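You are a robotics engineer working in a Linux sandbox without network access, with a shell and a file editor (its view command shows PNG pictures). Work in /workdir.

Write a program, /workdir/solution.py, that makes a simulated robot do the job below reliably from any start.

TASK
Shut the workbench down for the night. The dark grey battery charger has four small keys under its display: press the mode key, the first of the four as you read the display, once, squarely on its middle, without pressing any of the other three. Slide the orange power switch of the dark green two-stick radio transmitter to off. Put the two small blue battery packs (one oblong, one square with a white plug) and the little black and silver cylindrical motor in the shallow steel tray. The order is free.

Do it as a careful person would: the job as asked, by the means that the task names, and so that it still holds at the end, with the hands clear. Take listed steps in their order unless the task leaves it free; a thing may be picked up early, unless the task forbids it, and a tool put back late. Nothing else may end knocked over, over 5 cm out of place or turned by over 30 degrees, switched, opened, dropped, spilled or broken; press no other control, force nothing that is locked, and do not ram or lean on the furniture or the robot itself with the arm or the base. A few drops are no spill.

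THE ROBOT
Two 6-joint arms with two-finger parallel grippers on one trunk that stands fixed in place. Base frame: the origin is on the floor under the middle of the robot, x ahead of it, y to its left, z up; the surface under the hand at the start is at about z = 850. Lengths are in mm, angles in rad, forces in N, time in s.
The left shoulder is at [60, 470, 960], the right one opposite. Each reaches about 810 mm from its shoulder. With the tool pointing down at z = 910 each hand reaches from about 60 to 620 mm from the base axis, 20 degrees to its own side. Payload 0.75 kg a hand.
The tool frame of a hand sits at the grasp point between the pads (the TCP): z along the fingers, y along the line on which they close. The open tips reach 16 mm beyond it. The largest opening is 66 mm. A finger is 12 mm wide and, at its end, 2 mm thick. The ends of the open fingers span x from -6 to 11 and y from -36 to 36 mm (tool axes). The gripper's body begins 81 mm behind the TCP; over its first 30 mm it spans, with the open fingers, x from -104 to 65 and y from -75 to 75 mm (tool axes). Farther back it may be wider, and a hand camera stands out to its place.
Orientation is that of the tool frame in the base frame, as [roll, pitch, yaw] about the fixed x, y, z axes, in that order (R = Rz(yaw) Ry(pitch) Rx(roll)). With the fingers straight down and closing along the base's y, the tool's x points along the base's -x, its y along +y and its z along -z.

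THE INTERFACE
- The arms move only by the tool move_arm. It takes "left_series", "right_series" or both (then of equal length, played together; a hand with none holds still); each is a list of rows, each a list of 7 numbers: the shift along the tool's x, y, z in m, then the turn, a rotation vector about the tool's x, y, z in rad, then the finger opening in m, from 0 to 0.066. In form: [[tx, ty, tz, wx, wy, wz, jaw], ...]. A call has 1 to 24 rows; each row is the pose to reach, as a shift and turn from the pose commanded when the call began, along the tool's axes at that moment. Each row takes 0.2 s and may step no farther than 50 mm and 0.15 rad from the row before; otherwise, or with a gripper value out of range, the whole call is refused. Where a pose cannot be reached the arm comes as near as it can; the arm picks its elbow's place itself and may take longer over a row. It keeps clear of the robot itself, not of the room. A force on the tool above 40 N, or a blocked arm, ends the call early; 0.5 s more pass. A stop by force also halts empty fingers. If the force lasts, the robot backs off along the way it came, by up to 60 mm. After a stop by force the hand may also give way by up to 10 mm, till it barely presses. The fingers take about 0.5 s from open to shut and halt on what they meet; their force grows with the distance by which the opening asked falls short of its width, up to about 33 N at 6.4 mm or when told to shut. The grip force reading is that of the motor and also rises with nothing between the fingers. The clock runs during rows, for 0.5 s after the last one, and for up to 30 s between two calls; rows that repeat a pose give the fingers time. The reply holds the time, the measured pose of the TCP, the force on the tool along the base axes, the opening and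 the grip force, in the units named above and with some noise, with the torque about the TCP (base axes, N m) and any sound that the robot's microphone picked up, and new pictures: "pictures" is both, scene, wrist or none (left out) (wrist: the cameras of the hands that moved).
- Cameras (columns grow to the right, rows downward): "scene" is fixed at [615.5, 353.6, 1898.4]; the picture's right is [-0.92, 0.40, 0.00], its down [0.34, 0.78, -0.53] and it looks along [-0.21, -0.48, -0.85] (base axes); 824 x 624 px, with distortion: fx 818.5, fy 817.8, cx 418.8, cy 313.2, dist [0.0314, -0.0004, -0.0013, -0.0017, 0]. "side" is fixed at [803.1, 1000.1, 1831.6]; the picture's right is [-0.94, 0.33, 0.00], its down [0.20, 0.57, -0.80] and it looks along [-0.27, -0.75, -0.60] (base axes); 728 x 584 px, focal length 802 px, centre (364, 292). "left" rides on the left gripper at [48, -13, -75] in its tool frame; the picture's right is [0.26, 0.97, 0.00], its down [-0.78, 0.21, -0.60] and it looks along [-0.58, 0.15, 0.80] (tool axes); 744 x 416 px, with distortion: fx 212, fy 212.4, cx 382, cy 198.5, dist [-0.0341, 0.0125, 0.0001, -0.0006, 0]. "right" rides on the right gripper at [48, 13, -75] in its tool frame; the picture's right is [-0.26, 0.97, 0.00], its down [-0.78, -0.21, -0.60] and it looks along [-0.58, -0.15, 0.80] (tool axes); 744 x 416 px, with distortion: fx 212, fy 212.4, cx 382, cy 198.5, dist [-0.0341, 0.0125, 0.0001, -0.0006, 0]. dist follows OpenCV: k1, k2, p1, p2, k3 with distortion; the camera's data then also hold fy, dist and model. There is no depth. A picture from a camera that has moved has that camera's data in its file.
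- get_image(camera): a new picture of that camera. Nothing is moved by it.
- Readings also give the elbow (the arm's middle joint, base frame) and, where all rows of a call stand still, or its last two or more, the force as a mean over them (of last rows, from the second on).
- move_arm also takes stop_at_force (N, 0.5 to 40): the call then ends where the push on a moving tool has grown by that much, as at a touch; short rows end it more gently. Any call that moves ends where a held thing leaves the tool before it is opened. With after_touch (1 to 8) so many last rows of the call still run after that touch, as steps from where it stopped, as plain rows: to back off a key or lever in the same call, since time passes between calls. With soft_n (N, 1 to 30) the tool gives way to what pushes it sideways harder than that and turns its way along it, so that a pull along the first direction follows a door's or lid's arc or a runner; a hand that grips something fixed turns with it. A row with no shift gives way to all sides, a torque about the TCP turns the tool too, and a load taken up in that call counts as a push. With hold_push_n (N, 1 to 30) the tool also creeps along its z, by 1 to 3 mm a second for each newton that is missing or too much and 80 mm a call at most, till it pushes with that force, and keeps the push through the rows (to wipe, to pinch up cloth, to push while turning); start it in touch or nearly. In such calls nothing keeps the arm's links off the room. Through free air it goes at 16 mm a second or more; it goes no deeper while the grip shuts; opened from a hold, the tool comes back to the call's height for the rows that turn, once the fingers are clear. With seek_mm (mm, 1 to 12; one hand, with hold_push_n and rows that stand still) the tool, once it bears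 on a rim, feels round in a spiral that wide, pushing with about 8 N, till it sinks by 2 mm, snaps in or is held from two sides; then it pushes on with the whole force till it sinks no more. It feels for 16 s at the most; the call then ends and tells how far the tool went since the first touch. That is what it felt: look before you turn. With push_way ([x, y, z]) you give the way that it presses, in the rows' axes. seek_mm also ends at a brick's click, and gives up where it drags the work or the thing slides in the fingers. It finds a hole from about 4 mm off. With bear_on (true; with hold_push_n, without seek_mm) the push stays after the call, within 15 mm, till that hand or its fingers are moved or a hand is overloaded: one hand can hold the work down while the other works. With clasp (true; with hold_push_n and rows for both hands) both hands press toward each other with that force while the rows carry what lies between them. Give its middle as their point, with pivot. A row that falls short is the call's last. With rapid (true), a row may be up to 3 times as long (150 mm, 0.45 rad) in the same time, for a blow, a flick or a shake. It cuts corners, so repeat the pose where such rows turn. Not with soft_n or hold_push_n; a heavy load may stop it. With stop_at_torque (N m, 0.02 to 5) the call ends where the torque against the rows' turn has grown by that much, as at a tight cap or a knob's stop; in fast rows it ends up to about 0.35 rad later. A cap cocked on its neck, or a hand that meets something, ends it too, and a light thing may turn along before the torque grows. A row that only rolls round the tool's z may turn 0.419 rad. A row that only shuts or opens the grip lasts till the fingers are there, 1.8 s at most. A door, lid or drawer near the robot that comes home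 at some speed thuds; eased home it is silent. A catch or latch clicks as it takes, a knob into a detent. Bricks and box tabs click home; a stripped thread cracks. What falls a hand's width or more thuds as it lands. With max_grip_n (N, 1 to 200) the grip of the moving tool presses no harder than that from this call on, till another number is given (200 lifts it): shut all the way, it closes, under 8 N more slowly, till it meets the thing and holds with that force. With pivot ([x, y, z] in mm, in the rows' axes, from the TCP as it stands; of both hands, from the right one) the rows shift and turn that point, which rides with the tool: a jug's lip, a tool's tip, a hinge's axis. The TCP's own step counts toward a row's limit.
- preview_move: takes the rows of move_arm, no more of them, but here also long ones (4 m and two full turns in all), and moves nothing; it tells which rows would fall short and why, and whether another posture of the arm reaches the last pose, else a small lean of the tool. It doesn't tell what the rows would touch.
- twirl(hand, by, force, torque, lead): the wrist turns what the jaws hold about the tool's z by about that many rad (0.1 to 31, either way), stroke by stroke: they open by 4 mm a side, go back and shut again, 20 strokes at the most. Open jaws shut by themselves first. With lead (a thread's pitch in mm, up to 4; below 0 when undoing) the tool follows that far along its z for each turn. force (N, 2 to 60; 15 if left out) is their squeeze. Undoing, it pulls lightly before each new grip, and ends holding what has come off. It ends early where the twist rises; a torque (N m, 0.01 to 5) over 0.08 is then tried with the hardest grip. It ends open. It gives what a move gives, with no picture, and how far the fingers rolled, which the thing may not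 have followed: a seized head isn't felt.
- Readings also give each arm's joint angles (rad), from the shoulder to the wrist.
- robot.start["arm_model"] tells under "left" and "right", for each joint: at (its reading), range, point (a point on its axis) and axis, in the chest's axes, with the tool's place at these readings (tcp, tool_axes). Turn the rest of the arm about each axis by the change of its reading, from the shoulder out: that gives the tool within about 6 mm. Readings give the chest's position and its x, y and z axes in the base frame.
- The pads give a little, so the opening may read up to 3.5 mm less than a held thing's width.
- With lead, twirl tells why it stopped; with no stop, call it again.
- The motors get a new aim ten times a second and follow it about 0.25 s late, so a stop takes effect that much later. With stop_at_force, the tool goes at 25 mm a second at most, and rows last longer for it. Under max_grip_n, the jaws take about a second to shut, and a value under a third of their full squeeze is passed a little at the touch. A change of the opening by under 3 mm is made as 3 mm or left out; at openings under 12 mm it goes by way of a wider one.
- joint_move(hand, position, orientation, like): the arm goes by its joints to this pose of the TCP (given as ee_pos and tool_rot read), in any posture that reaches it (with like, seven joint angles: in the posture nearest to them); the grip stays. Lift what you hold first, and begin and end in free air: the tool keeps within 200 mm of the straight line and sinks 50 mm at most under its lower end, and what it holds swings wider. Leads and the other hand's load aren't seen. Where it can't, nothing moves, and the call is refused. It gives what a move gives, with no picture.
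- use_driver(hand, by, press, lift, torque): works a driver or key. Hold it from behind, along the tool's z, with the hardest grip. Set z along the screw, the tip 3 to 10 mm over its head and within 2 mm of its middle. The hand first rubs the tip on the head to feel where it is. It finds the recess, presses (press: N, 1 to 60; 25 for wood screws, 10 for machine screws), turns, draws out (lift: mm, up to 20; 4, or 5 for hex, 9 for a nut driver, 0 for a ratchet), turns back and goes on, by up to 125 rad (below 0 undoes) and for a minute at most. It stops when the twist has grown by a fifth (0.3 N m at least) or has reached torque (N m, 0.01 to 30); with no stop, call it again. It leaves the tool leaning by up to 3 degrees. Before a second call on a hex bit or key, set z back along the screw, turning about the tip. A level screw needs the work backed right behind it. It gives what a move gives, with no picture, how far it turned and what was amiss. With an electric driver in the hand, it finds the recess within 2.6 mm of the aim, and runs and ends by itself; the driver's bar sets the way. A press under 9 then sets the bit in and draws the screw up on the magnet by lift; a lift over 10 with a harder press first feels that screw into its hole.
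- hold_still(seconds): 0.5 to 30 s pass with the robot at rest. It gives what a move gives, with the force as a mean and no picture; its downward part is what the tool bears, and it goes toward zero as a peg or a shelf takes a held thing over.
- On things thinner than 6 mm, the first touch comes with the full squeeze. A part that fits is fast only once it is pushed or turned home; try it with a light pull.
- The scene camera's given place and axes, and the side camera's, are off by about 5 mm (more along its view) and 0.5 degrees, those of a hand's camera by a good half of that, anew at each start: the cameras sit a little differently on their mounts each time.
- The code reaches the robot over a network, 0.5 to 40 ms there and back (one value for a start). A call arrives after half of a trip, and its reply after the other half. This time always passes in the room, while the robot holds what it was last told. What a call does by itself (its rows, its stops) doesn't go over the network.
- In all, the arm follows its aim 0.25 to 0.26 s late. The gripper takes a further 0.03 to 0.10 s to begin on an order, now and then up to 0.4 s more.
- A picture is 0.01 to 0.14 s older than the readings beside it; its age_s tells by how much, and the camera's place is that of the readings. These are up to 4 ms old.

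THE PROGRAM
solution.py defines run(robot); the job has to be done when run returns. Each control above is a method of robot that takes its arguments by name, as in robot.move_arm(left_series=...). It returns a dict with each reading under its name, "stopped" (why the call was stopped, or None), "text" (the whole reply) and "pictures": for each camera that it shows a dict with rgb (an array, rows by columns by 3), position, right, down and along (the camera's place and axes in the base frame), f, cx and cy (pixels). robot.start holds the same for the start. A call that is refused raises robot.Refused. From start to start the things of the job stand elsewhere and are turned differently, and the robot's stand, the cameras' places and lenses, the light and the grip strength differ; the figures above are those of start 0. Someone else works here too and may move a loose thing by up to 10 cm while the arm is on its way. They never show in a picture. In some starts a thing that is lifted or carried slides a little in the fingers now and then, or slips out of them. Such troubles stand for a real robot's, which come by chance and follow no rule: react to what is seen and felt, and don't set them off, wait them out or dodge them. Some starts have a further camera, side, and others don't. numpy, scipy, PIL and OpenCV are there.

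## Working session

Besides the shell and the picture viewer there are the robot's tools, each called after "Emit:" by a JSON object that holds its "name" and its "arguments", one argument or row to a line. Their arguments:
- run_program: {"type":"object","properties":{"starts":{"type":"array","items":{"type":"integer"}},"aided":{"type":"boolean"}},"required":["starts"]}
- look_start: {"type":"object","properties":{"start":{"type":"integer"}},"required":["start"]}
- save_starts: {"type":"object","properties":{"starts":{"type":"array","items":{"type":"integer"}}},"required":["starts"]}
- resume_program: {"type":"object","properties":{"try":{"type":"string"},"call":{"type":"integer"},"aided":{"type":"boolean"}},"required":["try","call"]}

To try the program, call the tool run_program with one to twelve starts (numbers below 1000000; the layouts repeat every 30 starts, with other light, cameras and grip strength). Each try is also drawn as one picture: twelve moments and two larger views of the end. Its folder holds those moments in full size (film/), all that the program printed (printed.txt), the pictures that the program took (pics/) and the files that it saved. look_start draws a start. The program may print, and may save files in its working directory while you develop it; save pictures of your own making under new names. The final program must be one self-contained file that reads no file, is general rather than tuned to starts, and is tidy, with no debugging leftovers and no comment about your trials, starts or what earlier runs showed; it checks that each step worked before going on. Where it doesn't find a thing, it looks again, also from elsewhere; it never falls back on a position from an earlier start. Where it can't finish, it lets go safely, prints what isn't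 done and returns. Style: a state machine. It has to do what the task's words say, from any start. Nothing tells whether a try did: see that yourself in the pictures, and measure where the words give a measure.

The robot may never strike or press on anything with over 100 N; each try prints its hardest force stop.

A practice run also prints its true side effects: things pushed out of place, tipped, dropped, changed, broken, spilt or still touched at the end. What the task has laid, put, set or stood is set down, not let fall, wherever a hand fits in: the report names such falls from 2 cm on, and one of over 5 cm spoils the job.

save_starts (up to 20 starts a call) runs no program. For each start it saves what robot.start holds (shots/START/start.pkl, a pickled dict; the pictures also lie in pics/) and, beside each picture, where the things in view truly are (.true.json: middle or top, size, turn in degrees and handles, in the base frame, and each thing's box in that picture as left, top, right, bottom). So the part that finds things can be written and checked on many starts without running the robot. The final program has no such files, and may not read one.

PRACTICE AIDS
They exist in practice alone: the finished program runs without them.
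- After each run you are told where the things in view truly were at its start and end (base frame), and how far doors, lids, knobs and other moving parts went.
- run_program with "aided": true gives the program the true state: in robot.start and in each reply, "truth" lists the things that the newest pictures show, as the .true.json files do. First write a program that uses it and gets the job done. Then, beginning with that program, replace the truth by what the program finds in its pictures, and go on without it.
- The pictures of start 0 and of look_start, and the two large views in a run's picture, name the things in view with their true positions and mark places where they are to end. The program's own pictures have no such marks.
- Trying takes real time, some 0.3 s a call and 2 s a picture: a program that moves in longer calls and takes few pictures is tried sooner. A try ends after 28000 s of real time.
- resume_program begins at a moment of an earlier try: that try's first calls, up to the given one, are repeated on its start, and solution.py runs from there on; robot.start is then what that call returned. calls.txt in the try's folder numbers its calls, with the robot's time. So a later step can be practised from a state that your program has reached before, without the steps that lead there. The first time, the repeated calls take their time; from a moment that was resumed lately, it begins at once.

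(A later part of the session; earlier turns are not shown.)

Emit:
{"name": "run_program", "arguments": {
  "starts": [4500,4501,4502,4505,4509,4510]
}}

```text
start 4500: the program ran to its end; ended at 321 s after 103 calls; force stops 0; side effects: none; picture: runs/076_start4500/film.png
truly, at the start (base frame, mm): charger mode key middle [759.0, -212.0, 883.0], slid to -0.0 (shut 0.0, open 1.0); radio power switch middle [406.0, 71.0, 892.0], slid to 10.0 (shut 0.0, open 10.0); flat battery pack middle [332.0, -319.0, 856.0], turned 83.0 degrees; steel parts tray top [420.0, -159.0, 852.0], turned -90.0 degrees; small battery pack middle [398.0, -51.0, 855.0], turned -146.0 degrees; brushless motor middle [403.0, -307.0, 858.0], turned 85.0 degrees; charger minus key middle [761.0, -230.0, 883.0], slid to -0.0 (shut 0.0, open 1.0); charger plus key middle [764.0, -248.0, 883.0], slid to -0.0 (shut 0.0, open 1.0); charger start key middle [766.0, -265.0, 883.0], slid to -0.0 (shut 0.0, open 1.0); steering stick middle [434.0, 25.0, 913.0], turned to 0.0 degrees (shut 0.0, open 25.0); throttle stick middle [434.0, 117.0, 913.0], turned to -0.0 degrees (shut 0.0, open 25.0); radio transmitter middle [434.0, 71.0, 869.0], turned -90.0 degrees; steering tie rod middle [566.0, -332.0, 957.0], turned to -0.0 degrees (shut 0.0, open 30.0); steering servo arm middle [573.0, -334.0, 962.0], turned to 0.0 degrees (shut 0.0, open 30.0); front right wheel middle [581.0, -280.0, 966.0], turned to -0.0 degrees (shut 0.0, open 360.0); steel parts tray middle [420.0, -159.0, 860.0], turned -90.0 degrees
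truly, at the end (base frame, mm): charger mode key middle [759.0, -212.0, 883.0], slid to -0.0 (shut 0.0, open 1.0); radio power switch middle [395.0, 71.0, 892.0], slid to -0.0 (shut 0.0, open 10.0); flat battery pack middle [412.0, -185.0, 858.0], turned 49.0 degrees; steel parts tray top [420.0, -159.0, 852.0], turned -90.0 degrees; small battery pack middle [415.0, -123.0, 857.0], turned -162.0 degrees; brushless motor middle [438.0, -153.0, 860.0], turned 88.0 degrees; charger minus key middle [761.0, -230.0, 883.0], slid to -0.0 (shut 0.0, open 1.0); charger plus key middle [764.0, -248.0, 883.0], slid to -0.0 (shut 0.0, open 1.0); charger start key middle [766.0, -265.0, 883.0], slid to -0.0 (shut 0.0, open 1.0); front left wheel middle [581.0, -382.0, 938.0], turned to -0.0 degrees (shut 0.0, open 360.0); left steering knuckle middle [581.0, -372.0, 941.0], turned to 0.0 degrees (shut 0.0, open 28.0); steering tie rod middle [566.0, -332.0, 957.0], turned to -0.0 degrees (shut 0.0, open 30.0); steering servo arm middle [573.0, -334.0, 962.0], turned to 0.0 degrees (shut 0.0, open 30.0); charge lead socket middle [594.0, -484.0, 857.0], turned 49.0 degrees
truly, parts that move: charger mode key slides from 0 (shut) to 1 (open) mm: -0 at the start, -0 to 1.2 on the way, -0 at the end; radio power switch slides from 0 (shut) to 10 (open) mm: 10 at the start, -0 to 10 on the way, -0 at the end; charger minus key slides from 0 (shut) to 1 (open) mm: -0 at the start, -0 to -0 on the way, -0 at the end; charger plus key slides from 0 (shut) to 1 (open) mm: -0 at the start, -0 to -0 on the way, -0 at the end; charger start key slides from 0 (shut) to 1 (open) mm: -0 at the start, -0 to -0 on the way, -0 at the end; steering stick turns from 0 (shut) to 25 (open) degrees: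 0 at the start, 0 to 0 on the way, 0 at the end; throttle stick turns from 0 (shut) to 25 (open) degrees: -0 at the start, -0 to 0.1 on the way, 0.1 at the end; steering tie rod turns from 0 (shut) to 30 (open) degrees: -0 at the start, -0 to -0 on the way, -0 at the end
square pack: it is no longer where it was
The workbench is shut down.

start 4501: the program ran to its end; ended at 346 s after 113 calls; force stops 0; side effects: none; picture: runs/076_start4501/film.png
truly, at the start (base frame, mm): charger mode key middle [759.0, -312.0, 883.0], slid to -0.0 (shut 0.0, open 1.0); radio power switch middle [459.0, 130.0, 892.0], slid to 10.0 (shut 0.0, open 10.0); flat battery pack middle [398.0, -284.0, 856.0], turned -26.0 degrees; steel parts tray top [473.0, -100.0, 852.0], turned -90.0 degrees; small battery pack middle [291.0, -55.0, 855.0], turned -168.0 degrees; brushless motor middle [437.0, -210.0, 858.0], turned -122.0 degrees; charger minus key middle [761.0, -330.0, 883.0], slid to -0.0 (shut 0.0, open 1.0); charger plus key middle [764.0, -348.0, 883.0], slid to -0.0 (shut 0.0, open 1.0); charger start key middle [766.0, -365.0, 883.0], slid to -0.0 (shut 0.0, open 1.0); steering stick middle [487.0, 84.0, 913.0], turned to 0.0 degrees (shut 0.0, open 25.0); throttle stick middle [487.0, 176.0, 913.0], turned to -0.0 degrees (shut 0.0, open 25.0); radio transmitter middle [487.0, 130.0, 869.0], turned -90.0 degrees; steel parts tray middle [473.0, -100.0, 860.0], turned -90.0 degrees
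truly, at the end (base frame, mm): charger mode key middle [759.0, -312.0, 883.0], slid to -0.0 (shut 0.0, open 1.0); radio power switch middle [446.0, 130.0, 892.0], slid to -0.0 (shut 0.0, open 10.0); flat battery pack middle [476.0, -125.0, 858.0], turned -43.0 degrees; steel parts tray top [473.0, -100.0, 852.0], turned -90.0 degrees; small battery pack middle [467.0, -71.0, 857.0], turned -167.0 degrees; brushless motor middle [492.0, -96.0, 860.0], turned -32.0 degrees; charger minus key middle [761.0, -330.0, 883.0], slid to -0.0 (shut 0.0, open 1.0); charger plus key middle [764.0, -348.0, 883.0], slid to -0.0 (shut 0.0, open 1.0); charger start key middle [766.0, -365.0, 883.0], slid to -0.0 (shut 0.0, open 1.0); front left wheel middle [581.0, -482.0, 938.0], turned to -0.0 degrees (shut 0.0, open 360.0); front right wheel middle [581.0, -380.0, 966.0], turned to -0.0 degrees (shut 0.0, open 360.0); charge lead socket middle [594.0, -584.0, 857.0], turned 49.0 degrees; motor lead middle [593.0, -537.0, 856.0], turned -90.0 degrees
truly, parts that move: charger mode key slides from 0 (shut) to 1 (open) mm: -0 at the start, -0 to 1.2 on the way, -0 at the end; radio power switch slides from 0 (shut) to 10 (open) mm: 10 at the start, -0 to 10 on the way, -0 at the end; charger minus key slides from 0 (shut) to 1 (open) mm: -0 at the start, -0 to -0 on the way, -0 at the end; charger plus key slides from 0 (shut) to 1 (open) mm: -0 at the start, -0 to -0 on the way, -0 at the end; charger start key slides from 0 (shut) to 1 (open) mm: -0 at the start, -0 to -0 on the way, -0 at the end; steering stick turns from 0 (shut) to 25 (open) degrees: 0 at the start, 0 to 0 on the way, 0 at the end; throttle stick turns from 0 (shut) to 25 (open) degrees: -0 at the start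, -0 to -0 on the way, -0 at the end; front left wheel turns from 0 (shut) to 360 (open) degrees: -0 at the start, -0 to -0 on the way, -0 at the end
The workbench is shut down.

start 4502: the program ran to its end; ended at 339 s after 108 calls; force stops 0; side effects: none; picture: runs/076_start4502/film.png
truly, at the start (base frame, mm): charger mode key middle [758.0, -262.0, 883.0], slid to -0.0 (shut 0.0, open 1.0); radio power switch middle [406.0, 2.0, 892.0], slid to 10.0 (shut 0.0, open 10.0); flat battery pack middle [323.0, -234.0, 856.0], turned -21.0 degrees; steel parts tray top [420.0, -228.0, 852.0], turned -90.0 degrees; small battery pack middle [262.0, -201.0, 855.0], turned 31.0 degrees; brushless motor middle [526.0, -359.0, 858.0], turned 15.0 degrees; charger minus key middle [761.0, -280.0, 883.0], slid to -0.0 (shut 0.0, open 1.0); charger plus key middle [764.0, -298.0, 883.0], slid to -0.0 (shut 0.0, open 1.0); charger start key middle [766.0, -316.0, 883.0], slid to -0.0 (shut 0.0, open 1.0); steering tie rod middle [566.0, -383.0, 957.0], turned to -0.0 degrees (shut 0.0, open 30.0); front right wheel middle [581.0, -330.0, 966.0], turned to -0.0 degrees (shut 0.0, open 360.0); steel parts tray middle [420.0, -228.0, 860.0], turned -90.0 degrees; left steering knuckle middle [581.0, -422.0, 941.0], turned to 0.0 degrees (shut 0.0, open 28.0); front left wheel middle [581.0, -432.0, 938.0], turned to -0.0 degrees (shut 0.0, open 360.0); cream pack balance plug middle [656.0, -326.0, 988.0], turned -35.0 degrees; battery strap middle [675.0, -318.0, 1003.0], turned to 180.0 degrees (shut 0.0, open 180.0)
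truly, at the end (base frame, mm): charger mode key middle [758.0, -262.0, 883.0], slid to -0.0 (shut 0.0, open 1.0); radio power switch middle [395.0, 2.0, 892.0], slid to -0.0 (shut 0.0, open 10.0); flat battery pack middle [418.0, -195.0, 858.0], turned -36.0 degrees; steel parts tray top [420.0, -228.0, 852.0], turned -90.0 degrees; small battery pack middle [427.0, -258.0, 857.0], turned 17.0 degrees; brushless motor middle [405.0, -237.0, 860.0], turned -59.0 degrees; charger minus key middle [761.0, -280.0, 883.0], slid to -0.0 (shut 0.0, open 1.0); charger plus key middle [764.0, -298.0, 883.0], slid to -0.0 (shut 0.0, open 1.0); charger start key middle [766.0, -316.0, 883.0], slid to -0.0 (shut 0.0, open 1.0); front left wheel middle [581.0, -432.0, 938.0], turned to -0.0 degrees (shut 0.0, open 360.0); charge lead socket middle [594.0, -534.0, 857.0], turned 49.0 degrees
truly, parts that move: charger mode key slides from 0 (shut) to 1 (open) mm: -0 at the start, -0 to 1.2 on the way, -0 at the end; radio power switch slides from 0 (shut) to 10 (open) mm: 10 at the start, -0 to 10 on the way, -0 at the end; charger minus key slides from 0 (shut) to 1 (open) mm: -0 at the start, -0 to -0 on the way, -0 at the end; charger plus key slides from 0 (shut) to 1 (open) mm: -0 at the start, -0 to -0 on the way, -0 at the end; charger start key slides from 0 (shut) to 1 (open) mm: -0 at the start, -0 to -0 on the way, -0 at the end; steering tie rod turns from 0 (shut) to 30 (open) degrees: -0 at the start, -0 to -0 on the way, -0 at the end; front right wheel turns from 0 (shut) to 360 (open) degrees: -0 at the start, -0 to -0 on the way, -0 at the end; left steering knuckle turns from 0 (shut) to 28 (open) degrees: 0 at the start, 0 to 0 on the way, 0 at the end
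The workbench is shut down.

start 4505: the program ran to its end; ended at 343 s after 114 calls; force stops 0; side effects: none; picture: runs/076_start4505/film.png
truly, at the start (base frame, mm): charger mode key middle [759.0, -312.0, 883.0], slid to -0.0 (shut 0.0, open 1.0); radio power switch middle [500.0, 130.0, 892.0], slid to 10.0 (shut 0.0, open 10.0); flat battery pack middle [367.0, -134.0, 856.0], turned -28.0 degrees; steel parts tray top [514.0, -100.0, 852.0], turned -90.0 degrees; small battery pack middle [319.0, 63.0, 855.0], turned -155.0 degrees; brushless motor middle [414.0, -335.0, 858.0], turned -30.0 degrees; charger minus key middle [761.0, -330.0, 883.0], slid to -0.0 (shut 0.0, open 1.0); charger plus key middle [764.0, -348.0, 883.0], slid to -0.0 (shut 0.0, open 1.0); charger start key middle [766.0, -365.0, 883.0], slid to -0.0 (shut 0.0, open 1.0); steering stick middle [528.0, 84.0, 913.0], turned to 0.0 degrees (shut 0.0, open 25.0); throttle stick middle [528.0, 176.0, 913.0], turned to -0.0 degrees (shut 0.0, open 25.0); radio transmitter middle [528.0, 130.0, 869.0], turned -90.0 degrees; steel parts tray middle [514.0, -100.0, 860.0], turned -90.0 degrees; front left wheel middle [581.0, -482.0, 938.0], turned to -0.0 degrees (shut 0.0, open 360.0)
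truly, at the end (base frame, mm): charger mode key middle [759.0, -312.0, 883.0], slid to -0.0 (shut 0.0, open 1.0); radio power switch middle [487.0, 130.0, 892.0], slid to -0.0 (shut 0.0, open 10.0); flat battery pack middle [505.0, -129.0, 858.0], turned 77.0 degrees; steel parts tray top [514.0, -100.0, 852.0], turned -90.0 degrees; small battery pack middle [511.0, -64.0, 857.0], turned -155.0 degrees; brushless motor middle [519.0, -94.0, 860.0], turned -45.0 degrees; charger minus key middle [761.0, -330.0, 883.0], slid to -0.0 (shut 0.0, open 1.0); charger plus key middle [764.0, -348.0, 883.0], slid to -0.0 (shut 0.0, open 1.0); charger start key middle [766.0, -365.0, 883.0], slid to -0.0 (shut 0.0, open 1.0); front left wheel middle [581.0, -482.0, 938.0], turned to -0.0 degrees (shut 0.0, open 360.0); front right wheel middle [581.0, -380.0, 966.0], turned to -0.0 degrees (shut 0.0, open 360.0)
truly, parts that move: charger mode key slides from 0 (shut) to 1 (open) mm: -0 at the start, -0 to 1.2 on the way, -0 at the end; radio power switch slides from 0 (shut) to 10 (open) mm: 10 at the start, -0 to 10 on the way, -0 at the end; charger minus key slides from 0 (shut) to 1 (open) mm: -0 at the start, -0 to -0 on the way, -0 at the end; charger plus key slides from 0 (shut) to 1 (open) mm: -0 at the start, -0 to -0 on the way, -0 at the end; charger start key slides from 0 (shut) to 1 (open) mm: -0 at the start, -0 to -0 on the way, -0 at the end; steering stick turns from 0 (shut) to 25 (open) degrees: 0 at the start, 0 to 0 on the way, 0 at the end; throttle stick turns from 0 (shut) to 25 (open) degrees: -0 at the start, -0 to -0 on the way, 0 at the end; front left wheel turns from 0 (shut) to 360 (open) degrees: -0 at the start, -0 to -0 on the way, -0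 at the end
The workbench is shut down.

start 4509: the program ran to its end; ended at 420 s after 144 calls; force stops 0; side effects: motor tipped; picture: runs/076_start4509/film.png
truly, at the start (base frame, mm): charger mode key middle [758.0, -212.0, 883.0], slid to -0.0 (shut 0.0, open 1.0); radio power switch middle [406.0, 176.0, 892.0], slid to 10.0 (shut 0.0, open 10.0); flat battery pack middle [320.0, -51.0, 856.0], turned -176.0 degrees; steel parts tray top [420.0, -54.0, 852.0], turned -90.0 degrees; small battery pack middle [263.0, -54.0, 855.0], turned -57.0 degrees; brushless motor middle [465.0, -276.0, 858.0], turned -155.0 degrees; charger minus key middle [761.0, -230.0, 883.0], slid to -0.0 (shut 0.0, open 1.0); charger plus key middle [764.0, -248.0, 883.0], slid to -0.0 (shut 0.0, open 1.0); charger start key middle [766.0, -266.0, 883.0], slid to -0.0 (shut 0.0, open 1.0); steering stick middle [434.0, 130.0, 913.0], turned to 0.0 degrees (shut 0.0, open 25.0); throttle stick middle [434.0, 222.0, 913.0], turned to -0.0 degrees (shut 0.0, open 25.0); radio transmitter middle [434.0, 176.0, 869.0], turned -90.0 degrees; steel parts tray middle [420.0, -54.0, 860.0], turned -90.0 degrees; cleaning brush middle [580.0, 246.0, 867.0], turned -10.0 degrees
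truly, at the end (base frame, mm): charger mode key middle [758.0, -212.0, 883.0], slid to -0.0 (shut 0.0, open 1.0); radio power switch middle [394.0, 176.0, 892.0], slid to -0.0 (shut 0.0, open 10.0); flat battery pack middle [419.0, -88.0, 858.0], turned -131.0 degrees; steel parts tray top [420.0, -54.0, 852.0], turned -90.0 degrees; small battery pack middle [414.0, -25.0, 857.0], turned -159.0 degrees; brushless motor middle [433.0, -51.0, 860.0], turned -103.0 degrees; charger minus key middle [761.0, -230.0, 883.0], slid to -0.0 (shut 0.0, open 1.0); charger plus key middle [764.0, -248.0, 883.0], slid to -0.0 (shut 0.0, open 1.0); charger start key middle [766.0, -266.0, 883.0], slid to -0.0 (shut 0.0, open 1.0); front left wheel middle [581.0, -382.0, 938.0], turned to -0.0 degrees (shut 0.0, open 360.0); steering tie rod middle [566.0, -333.0, 957.0], turned to -0.0 degrees (shut 0.0, open 30.0); steering servo arm middle [573.0, -334.0, 962.0], turned to 0.0 degrees (shut 0.0, open 30.0); charge lead socket middle [594.0, -484.0, 857.0], turned 49.0 degrees
truly, parts that move: charger mode key slides from 0 (shut) to 1 (open) mm: -0 at the start, -0 to 1.2 on the way, -0 at the end; radio power switch slides from 0 (shut) to 10 (open) mm: 10 at the start, -0 to 10 on the way, -0 at the end; charger minus key slides from 0 (shut) to 1 (open) mm: -0 at the start, -0 to -0 on the way, -0 at the end; charger plus key slides from 0 (shut) to 1 (open) mm: -0 at the start, -0 to -0 on the way, -0 at the end; charger start key slides from 0 (shut) to 1 (open) mm: -0 at the start, -0 to -0 on the way, -0 at the end; steering stick turns from 0 (shut) to 25 (open) degrees: 0 at the start, 0 to 0 on the way, 0 at the end; throttle stick turns from 0 (shut) to 25 (open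) degrees: -0 at the start, -0 to -0 on the way, -0 at the end; front left wheel turns from 0 (shut) to 360 (open) degrees: -0 at the start, -0 to -0 on the way, -0 at the end
oblong pack: it is no longer where it was
motor: stopped in row 6 (right hand): the held thing left the tool; the commanded pose is now the measured one
The workbench is shut down.

start 4510: the program ran to its end; ended at 339 s after 115 calls; force stops 0; side effects: none; picture: runs/076_start4510/film.png
truly, at the start (base frame, mm): charger mode key middle [758.0, -262.0, 883.0], slid to -0.0 (shut 0.0, open 1.0); radio power switch middle [461.0, 180.0, 892.0], slid to 10.0 (shut 0.0, open 10.0); flat battery pack middle [381.0, -139.0, 856.0], turned 14.0 degrees; steel parts tray top [475.0, -50.0, 852.0], turned -90.0 degrees; small battery pack middle [331.0, 30.0, 855.0], turned 49.0 degrees; brushless motor middle [497.0, -156.0, 858.0], turned -54.0 degrees; charger minus key middle [761.0, -280.0, 883.0], slid to -0.0 (shut 0.0, open 1.0); charger plus key middle [764.0, -298.0, 883.0], slid to -0.0 (shut 0.0, open 1.0); charger start key middle [766.0, -316.0, 883.0], slid to -0.0 (shut 0.0, open 1.0); steering stick middle [489.0, 134.0, 913.0], turned to 0.0 degrees (shut 0.0, open 25.0); throttle stick middle [489.0, 226.0, 913.0], turned to -0.0 degrees (shut 0.0, open 25.0); radio transmitter middle [489.0, 180.0, 869.0], turned -90.0 degrees; steel parts tray middle [475.0, -50.0, 860.0], turned -90.0 degrees; front left wheel middle [581.0, -432.0, 938.0], turned to -0.0 degrees (shut 0.0, open 360.0); charge lead socket middle [594.0, -534.0, 857.0], turned 49.0 degrees
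truly, at the end (base frame, mm): charger mode key middle [758.0, -262.0, 883.0], slid to -0.0 (shut 0.0, open 1.0); radio power switch middle [450.0, 180.0, 892.0], slid to -0.0 (shut 0.0, open 10.0); flat battery pack middle [466.0, -81.0, 858.0], turned 89.0 degrees; steel parts tray top [475.0, -50.0, 852.0], turned -90.0 degrees; small battery pack middle [471.0, -20.0, 857.0], turned 35.0 degrees; brushless motor middle [486.0, -52.0, 860.0], turned -37.0 degrees; charger minus key middle [761.0, -280.0, 883.0], slid to -0.0 (shut 0.0, open 1.0); charger plus key middle [764.0, -298.0, 883.0], slid to -0.0 (shut 0.0, open 1.0); charger start key middle [766.0, -316.0, 883.0], slid to -0.0 (shut 0.0, open 1.0); front left wheel middle [581.0, -432.0, 938.0], turned to -0.0 degrees (shut 0.0, open 360.0); steering tie rod middle [566.0, -383.0, 957.0], turned to -0.0 degrees (shut 0.0, open 30.0); steering servo arm middle [573.0, -384.0, 962.0], turned to 0.0 degrees (shut 0.0, open 30.0); charge lead socket middle [594.0, -534.0, 857.0], turned 49.0 degrees; right steering knuckle middle [581.0, -341.0, 963.0], turned to 0.0 degrees (shut 0.0, open 28.0); motor lead middle [592.0, -487.0, 856.0], turned -90.0 degrees; front right wheel middle [581.0, -330.0, 966.0], turned to -0.0 degrees (shut 0.0, open 360.0)
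truly, parts that move: charger mode key slides from 0 (shut) to 1 (open) mm: -0 at the start, -0 to 1.2 on the way, -0 at the end; radio power switch slides from 0 (shut) to 10 (open) mm: 10 at the start, -0 to 10 on the way, -0 at the end; charger minus key slides from 0 (shut) to 1 (open) mm: -0 at the start, -0 to -0 on the way, -0 at the end; charger plus key slides from 0 (shut) to 1 (open) mm: -0 at the start, -0 to -0 on the way, -0 at the end; charger start key slides from 0 (shut) to 1 (open) mm: -0 at the start, -0 to -0 on the way, -0 at the end; steering stick turns from 0 (shut) to 25 (open) degrees: 0 at the start, 0 to 0 on the way, 0 at the end; throttle stick turns from 0 (shut) to 25 (open) degrees: -0 at the start, -0 to -0 on the way, -0 at the end; front left wheel turns from 0 (shut) to 360 (open) degrees: -0 at the start, -0 to -0 on the way, -0 at the end
The workbench is shut down.
```

```bash
cd /workdir/runs; ls 076_start4509 076_start4509/pics | head -100; grep -rl "tipped" . --include=*.txt 2>/dev/null | head; cat 076_start4509/printed.txt; sed -n 60,110p 076_start4509/calls.txt | cut -c1-200
```

```text
076_start4509:
calls.txt
film
film.png
pics
printed.txt
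solution.py

076_start4509/pics:
000_left.json
000_left.png
000_right.json
000_right.png
000_scene.json
000_scene.png
000_side.json
000_side.png
007_left.json
007_left.png
008_left.json
008_left.png
013_left.json
013_left.png
017_left.json
017_left.png
019_left.json
019_left.png
020_left.json
020_left.png
022_left.json
022_left.png
026_right.json
026_right.png
027_right.json
027_right.png
032_right.json
032_right.png
036_right.json
036_right.png
038_right.json
038_right.png
040_right.json
040_right.png
041_right.json
041_right.png
043_right.json
043_right.png
045_right.json
045_right.png
046_right.json
046_right.png
055_right.json
055_right.png
061_right.json
061_right.png
063_right.json
063_right.png
064_right.json
064_right.png
067_right.json
067_right.png
068_right.json
068_right.png
069_right.json
069_right.png
075_right.json
075_right.png
084_right.json
084_right.png
085_right.json
085_right.png
086_right.json
086_right.png
092_right.json
092_right.png
096_right.json
096_right.png
097_right.json
097_right.png
098_right.json
098_right.png
099_right.json
099_right.png
101_right.json
101_right.png
102_right.json
102_right.png
116_right.json
116_right.png
117_right.json
117_right.png
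118_right.json
118_right.png
119_right.json
119_right.png
121_right.json
121_right.png
122_right.json
122_right.png
123_right.json
oblong pack: it is no longer where it was
motor: stopped in row 6 (right hand): the held thing left the tool; the commanded pose is now the measured one
The workbench is shut down.
60 187.6 s move_arm
61 189.5 s move_arm
62 193.1 s move_arm
63 196.5 s move_arm
64 200.5 s move_arm
65 202.4 s move_arm
66 204.3 s move_arm
67 205.8 s move_arm
68 207.7 s move_arm
69 210.0 s move_arm
70 210.7 s joint_move
71 212.9 s move_arm
72 215.7 s move_arm
73 220.1 s move_arm
74 223.1 s move_arm
75 226.2 s move_arm
76 228.8 s move_arm
77 232.6 s move_arm
78 234.6 s move_arm
79 235.9 s move_arm
80 237.8 s move_arm
81 239.3 s move_arm
82 241.3 s move_arm
83 244.4 s move_arm
84 246.1 s move_arm
85 247.7 s move_arm
86 249.6 s move_arm
87 252.0 s move_arm
88 253.9 s move_arm
89 257.1 s move_arm
90 262.0 s move_arm
91 265.0 s move_arm
92 268.4 s move_arm
93 271.0 s move_arm
94 274.1 s move_arm
95 278.4 s move_arm
96 280.3 s move_arm
97 282.0 s move_arm
98 283.5 s move_arm
99 285.4 s move_arm
100 288.7 s move_arm
101 290.1 s move_arm
102 291.4 s move_arm
103 292.7 s move_arm
104 294.6 s move_arm
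105 296.1 s move_arm
106 298.1 s move_arm
107 300.7 s move_arm
108 302.6 s move_arm
109 304.6 s move_arm
110 310.8 s move_arm
```

View /workdir/runs/076_start4509/film.png

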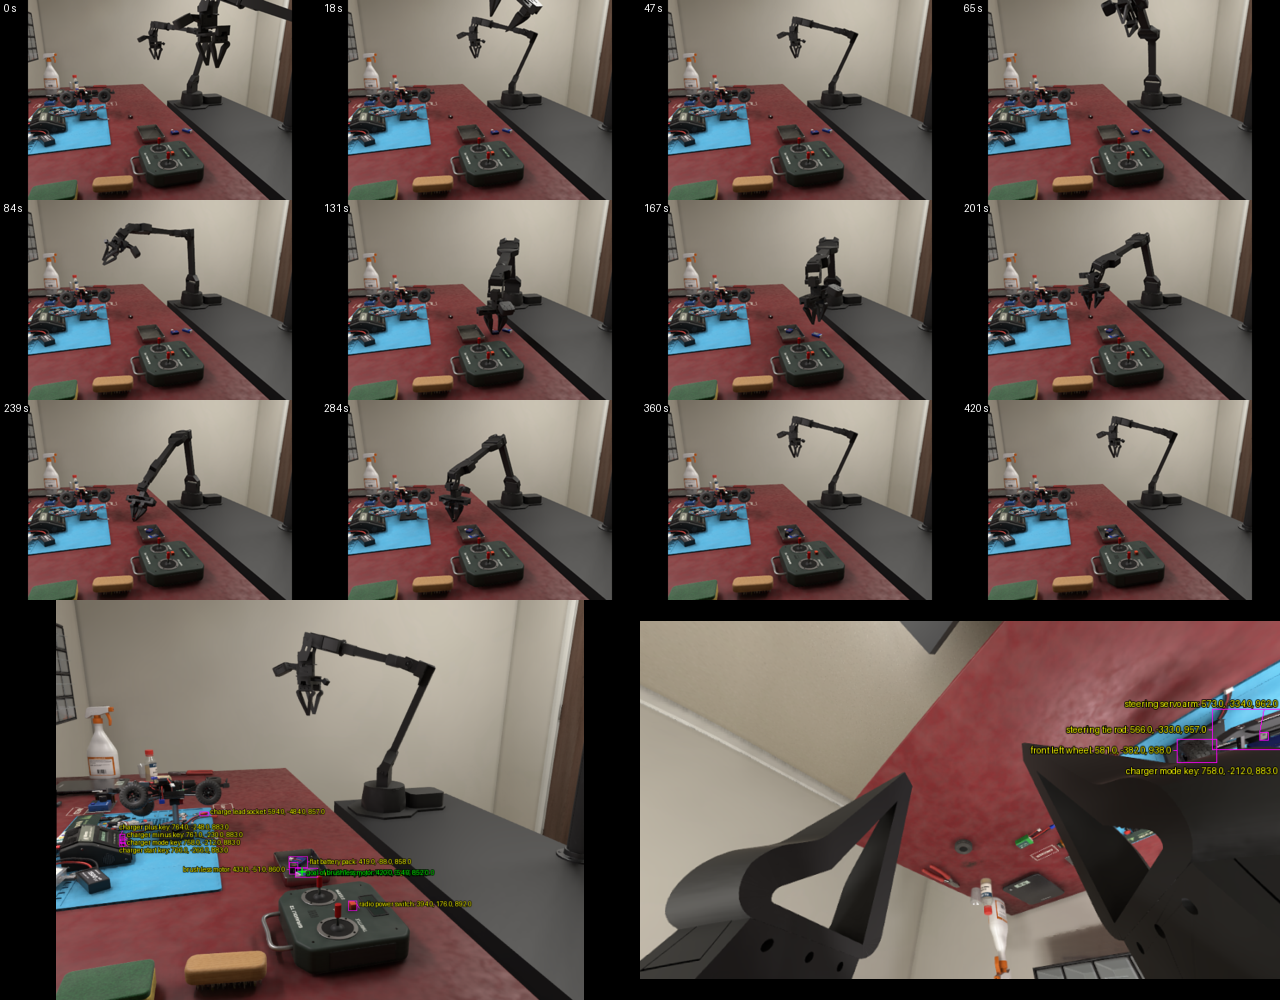

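```bash
cd /workdir/dev; cat > z1.py <<'E'
import cv2,numpy as np,sys
run=sys.argv[1]; ims=[]
for n in sys.argv[2:]:
    im=cv2.imread(f'/workdir/runs/{run}/pics/{int(n):03d}_right.png')
    c=im[110:330,230:530]; c=cv2.resize(c,None,fx=1.4,fy=1.4,interpolation=cv2.INTER_CUBIC)
    cv2.putText(c,n,(5,20),0,0.7,(0,255,255),2); ims.append(c)
while len(ims)%3: ims.append(ims[0]*0)
cv2.imwrite('out/z.png',np.vstack([np.hstack(ims[i:i+3]) for i in range(0,len(ims),3)]))
E
python z1.py 076_start4509 63 64 67 75 84 85 86 92 96 97 98 99; ls ../runs/076_start4509/pics | tail -30 | grep png
```

```text
117_right.png
118_right.png
119_right.png
121_right.png
122_right.png
123_right.png
129_right.png
139_right.png
142_left.png
145_left.png
158_left.png
161_right.png
168_right.png
169_right.png
177_right.png
```

View /workdir/dev/out/z.png

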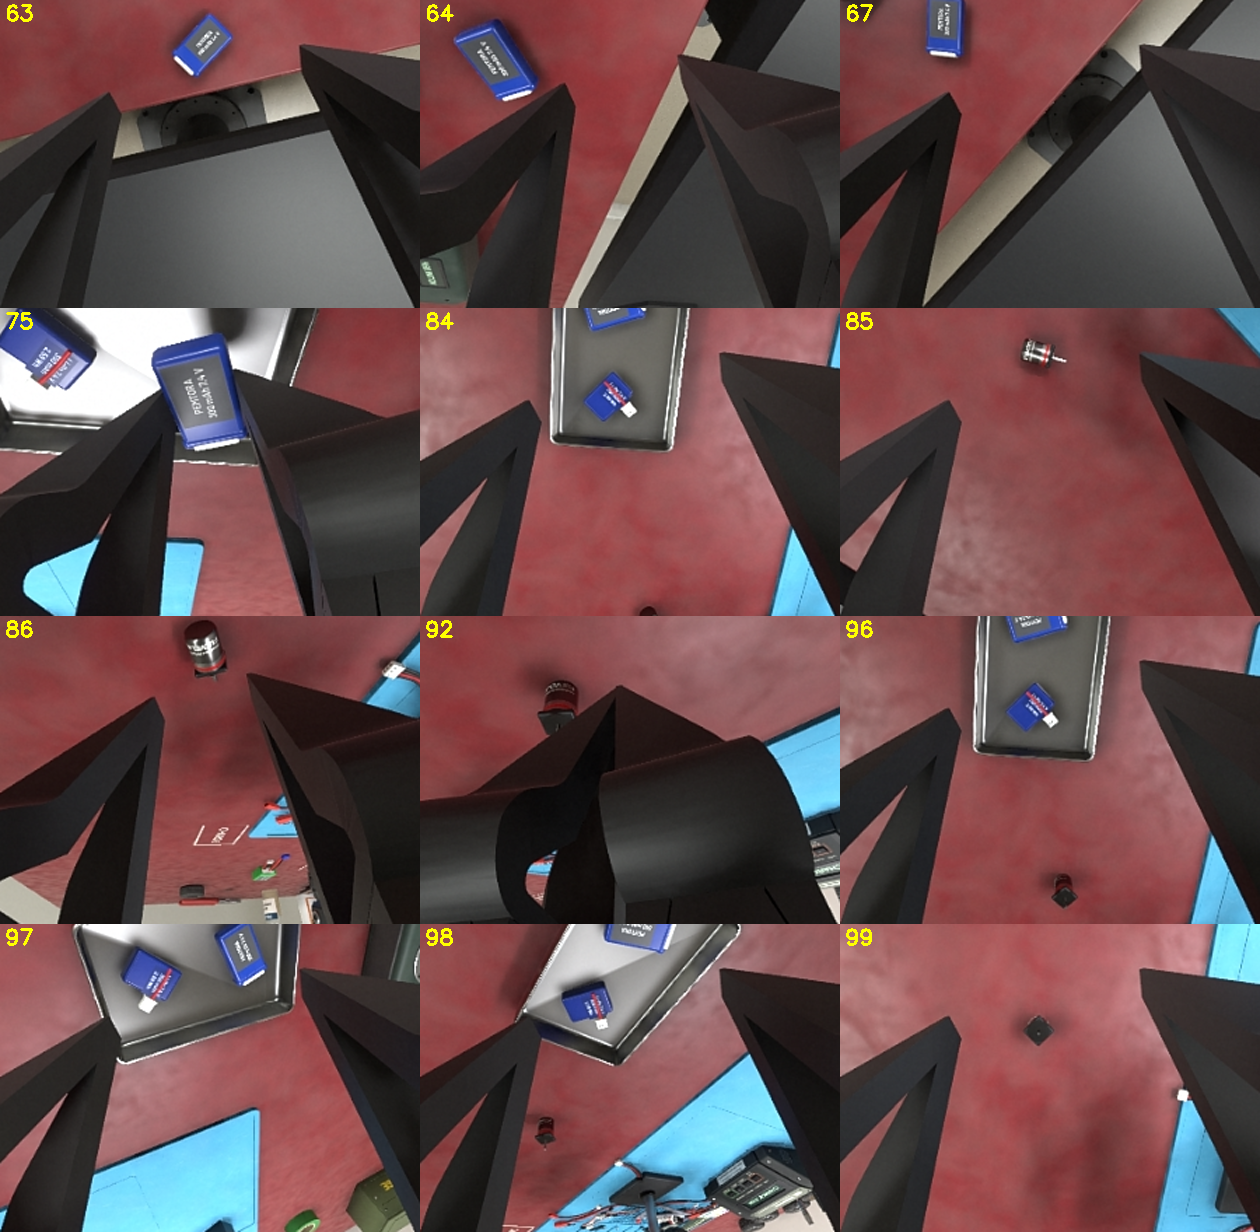

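```bash
cd /workdir/runs; grep -H "left the tool\|no longer between" */printed.txt | cut -c1-140; cd ../dev; cat mk mkr; cat tail.py; cat s4.py; cat ed.py
```

```text
018_start11/printed.txt:[46] STOP stopped in row 6 (left hand): the held thing left the tool; the commanded pose is now the measured one
018_start11/printed.txt:[47] oblong pack: stopped in row 6 (left hand): the held thing left the tool; the commanded pose is now the measured
019_start11/printed.txt:[27] STOP stopped in row 8 (right hand): the held thing left the tool; the commanded pose is now the measured one
019_start11/printed.txt:[28] square pack: stopped in row 8 (right hand): the held thing left the tool; the commanded pose is now the measure
068_start102/printed.txt:[70] STOP stopped in row 10 (right hand): the held thing left the tool; the commanded pose is now the measured one
068_start102/printed.txt:[71] motor: stopped in row 10 (right hand): the held thing left the tool; the commanded pose is now the measured on
069_start102/printed.txt:[70] STOP stopped in row 10 (right hand): the held thing left the tool; the commanded pose is now the measured one
069_start102/printed.txt:[71] motor: stopped in row 10 (right hand): the held thing left the tool; the commanded pose is now the measured on
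076_start4509/printed.txt:motor: stopped in row 6 (right hand): the held thing left the tool; the commanded pose is now the measured one
#!/bin/sh
cd /workdir/dev; cat p[1-6]_*.py tail.py > ../solution.py; python -c "import ast;ast.parse(open('/workdir/solution.py').read())"
#!/bin/sh
/workdir/dev/mk; echo "RESUME=('$1',$2)" >> /workdir/solution.py


import pickle as _pk, time as _tm, traceback as _tb, builtins as _bi
np.set_printoptions(legacy='1.25',precision=1,suppress=True,linewidth=170)
SKIP=[]; MAXREC=4; STATE={'ev':[]}; _P=[]
def print(*a):
    _bi.print('[%d]'%(len(_P[0].log)-1),*[np.array(x) if isinstance(x,tuple) else '%.3f'%x if isinstance(x,(float,np.floating)) else x for x in a])
Fit.__repr__=lambda f:'%s %.0f %.2f'%(f.position,np.degrees(f.yaw),f.score)
class _Log:
    def __init__(s,robot): s._r=robot; s.start=robot.start; s.Refused=robot.Refused; s.log=[('start',{},robot.start)]
    def __getattr__(s,n):
        def f(**kw):
            r=getattr(s._r,n)(**kw); s.log.append((n,kw,r))
            if 'job' in STATE: STATE.setdefault('errs',{})[len(s.log)-1]=[a.error for a in STATE['job'].arms]
            if r.get('stopped'): print('STOP',r['stopped'][:200])
            for l in r['text'].split('\n'):
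                if 'sound' in l or 'micro' in l or 'heard' in l: print(l[:200])
            return r
        return f
def _trace(name):
    f=getattr(Job,name)
    def g(s,*a,**k):
        STATE['ev'].append((len(_P[0].log)-1,name,s.task,dict(fits={n:(x.position,x.yaw,x.score) for n,x in s.fits.items()},panel=s.panel and (s.panel.position,s.panel.yaw,s.panel.score),plan=s.plan,err=[x.error for x in s.arms],grasp=s.grasp and (s.grasp.arm.side,s.grasp.R,s.grasp.tcp,s.grasp.cost),deliv=s.delivery and (s.delivery.R,s.delivery.tcp,s.delivery.cost))))
        if name=='recover':
            STATE['n']=STATE.get('n',0)+1
            if STATE['n']>MAXREC: raise KeyError('dev abort')
        return f(s,*a,**k)
    setattr(Job,name,g)
for _n in 'survey choose recover let_go finish find_item hover take_hold tip_over carry set_down check_tray find_switch slide_switch find_key plan_key aim_at_key press_key leave_key'.split():
    if hasattr(Job,_n): _trace(_n)
def _after(name,say):
    f=getattr(Job,name)
    def g(s,*a,**k):
        r=f(s,*a,**k); x=say(s,r,*a)
        if x: print(*x)
        return r
    g.__name__=name; setattr(Job,name,g)
_own=lambda s:s.over_key()@turn(2,s.panel.yaw)@turn(1,-PANEL_SLOPE)
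_after('knob_place',lambda s,r,v:('knob',r[:2]))
_after('sight_panel',lambda s,r,v:len(v)>1 and ('panel',s.panel))
_after('aim_at_key',lambda s,r:('aim',s.over_key(),(s.arm.q*100).round().astype(int)))
_after('press_key',lambda s,r:('press',_own(s)-[1.2,0,0]))
_after('still_there',lambda s,r,n,v:not r and ('moved',n))
_after('check_tray',lambda s,r:len(s.carried)==3 and ('in tray',*('%s %.2f'%(n[:3],s.fits[n].score) for n in s.carried&s.done)))
RESUME=None
class _Replay:
    def __init__(s,robot,run,n):
        s._r=robot; s._l=_pk.load(open('/workdir/runs/%s/log.pkl'%run,'rb'))[0][:n+1]; s.start=s._l[0][2]; s.Refused=robot.Refused; s._i=0
    def __getattr__(s,n):
        def f(**kw):
            s._i+=1
            if s._i>=len(s._l): return getattr(s._r,n)(**kw)
            m,k,r=s._l[s._i]; assert m==n and k.get('pictures')==kw.get('pictures'),('diverged',s._i)
            return r
        return f
def run(robot):
    if RESUME: robot=_Replay(robot,*RESUME)
    p=_Log(robot); _P[:]=[p]; t=_tm.process_time(); j=STATE['job']=Job(p); j.done|=set(SKIP)
    try: j.run()
    except Exception: print(_tb.format_exc()[-1200:])
    finally:
        del STATE['job']; STATE['err']=[a.error for a in j.arms]; STATE['free']=np.packbits(j.room.free)
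        print('cpu %.0f mem %.0f'%(_tm.process_time()-t,__import__('resource').getrusage(0).ru_maxrss/1024)); _pk.dump((p.log,STATE),open('log.pkl','wb'))
import pickle,numpy as np,sys
np.set_printoptions(precision=2,suppress=True,linewidth=190)
log,ST=pickle.load(open(f'/workdir/runs/{sys.argv[1]}/log.pkl','rb')); h=sys.argv[4] if len(sys.argv)>4 else 'right'
ev={}
for e in ST['ev']: ev.setdefault(e[0],[]).append(e[1])
for i in range(int(sys.argv[2]),int(sys.argv[3])):
    n,k,r=log[i]
    if h+'_ee_pos' not in r: continue
    print(i,n[:5],len(k.get('right_series',k.get('left_series',[]))), 'R' if 'right_series' in k else 'L', round(r['t'],1), r[h+'_ee_pos'], np.array(r[h+'_joint angles'])[[0,1,3,4,5,6]], r[h+'_opening'], r[h+'_contact_force'], r.get('heard') or '',ev.get(i,''))
def sub(f,a,b,n=1):
    s=open(f).read(); assert s.count(a)>=1,(f,a); open(f,'w').write(s.replace(a,b) if n==0 else s.replace(a,b,n))
def between(f,a,b,new):
    s=open(f).read(); i=s.index(a); j=s.index(b,i) if b else len(s); open(f,'w').write(s[:i]+new+s[j:])
```

```bash
cd /workdir/dev; python z1.py 076_start4509 101 102 116 117 118 119 121 122 123; cat mem.py
```

```text
import sys,pickle,glob,os,time,resource
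def peak(): return resource.getrusage(resource.RUSAGE_SELF).ru_maxrss/1024
for f in sorted(glob.glob('/workdir/dev/p[0-9]_*.py')): exec(compile(open(f).read(),f,'exec'))
np.set_printoptions(precision=2,suppress=True); Fit.__repr__=lambda f:'%s %.1f %.3f'%(f.position,np.degrees(f.yaw),f.score)
print('import',rss())
log,ST=pickle.load(open(f'/workdir/runs/{sys.argv[1]}/log.pkl','rb'))
print('log',rss())
class Rb:
    start=log[0][2]; i=0
    class Refused(Exception): pass
    def __getattr__(s,n):
        def f(**kw):
            Rb.i+=1
            if Rb.i>=len(log) or log[Rb.i][0]!=n or log[Rb.i][1].get('pictures')!=kw.get('pictures'): raise SystemExit('diverged at %d'%Rb.i)
            return log[Rb.i][2]
        return f
def tr(name):
    f=getattr(Job,name)
    def g(s,*a,**k):
        t=time.process_time(); r=f(s,*a,**k); print(Rb.i,name,'cpu %.1f rss %.0f peak %.0f'%(time.process_time()-t,rss(),peak())); return r
    g.__name__=name; setattr(Job,name,g)
for n in 'tour take_stock place_car survey find_item hover carry check_tray find_switch find_key plan_key aim_at_key sight_panel'.split(): tr(n)
t=time.process_time()
j=Job(Rb())
try: j.run()
finally: print(j.fits,j.panel,j.car,sep='\n'); print('cpu',time.process_time()-t,'peak',peak())
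```

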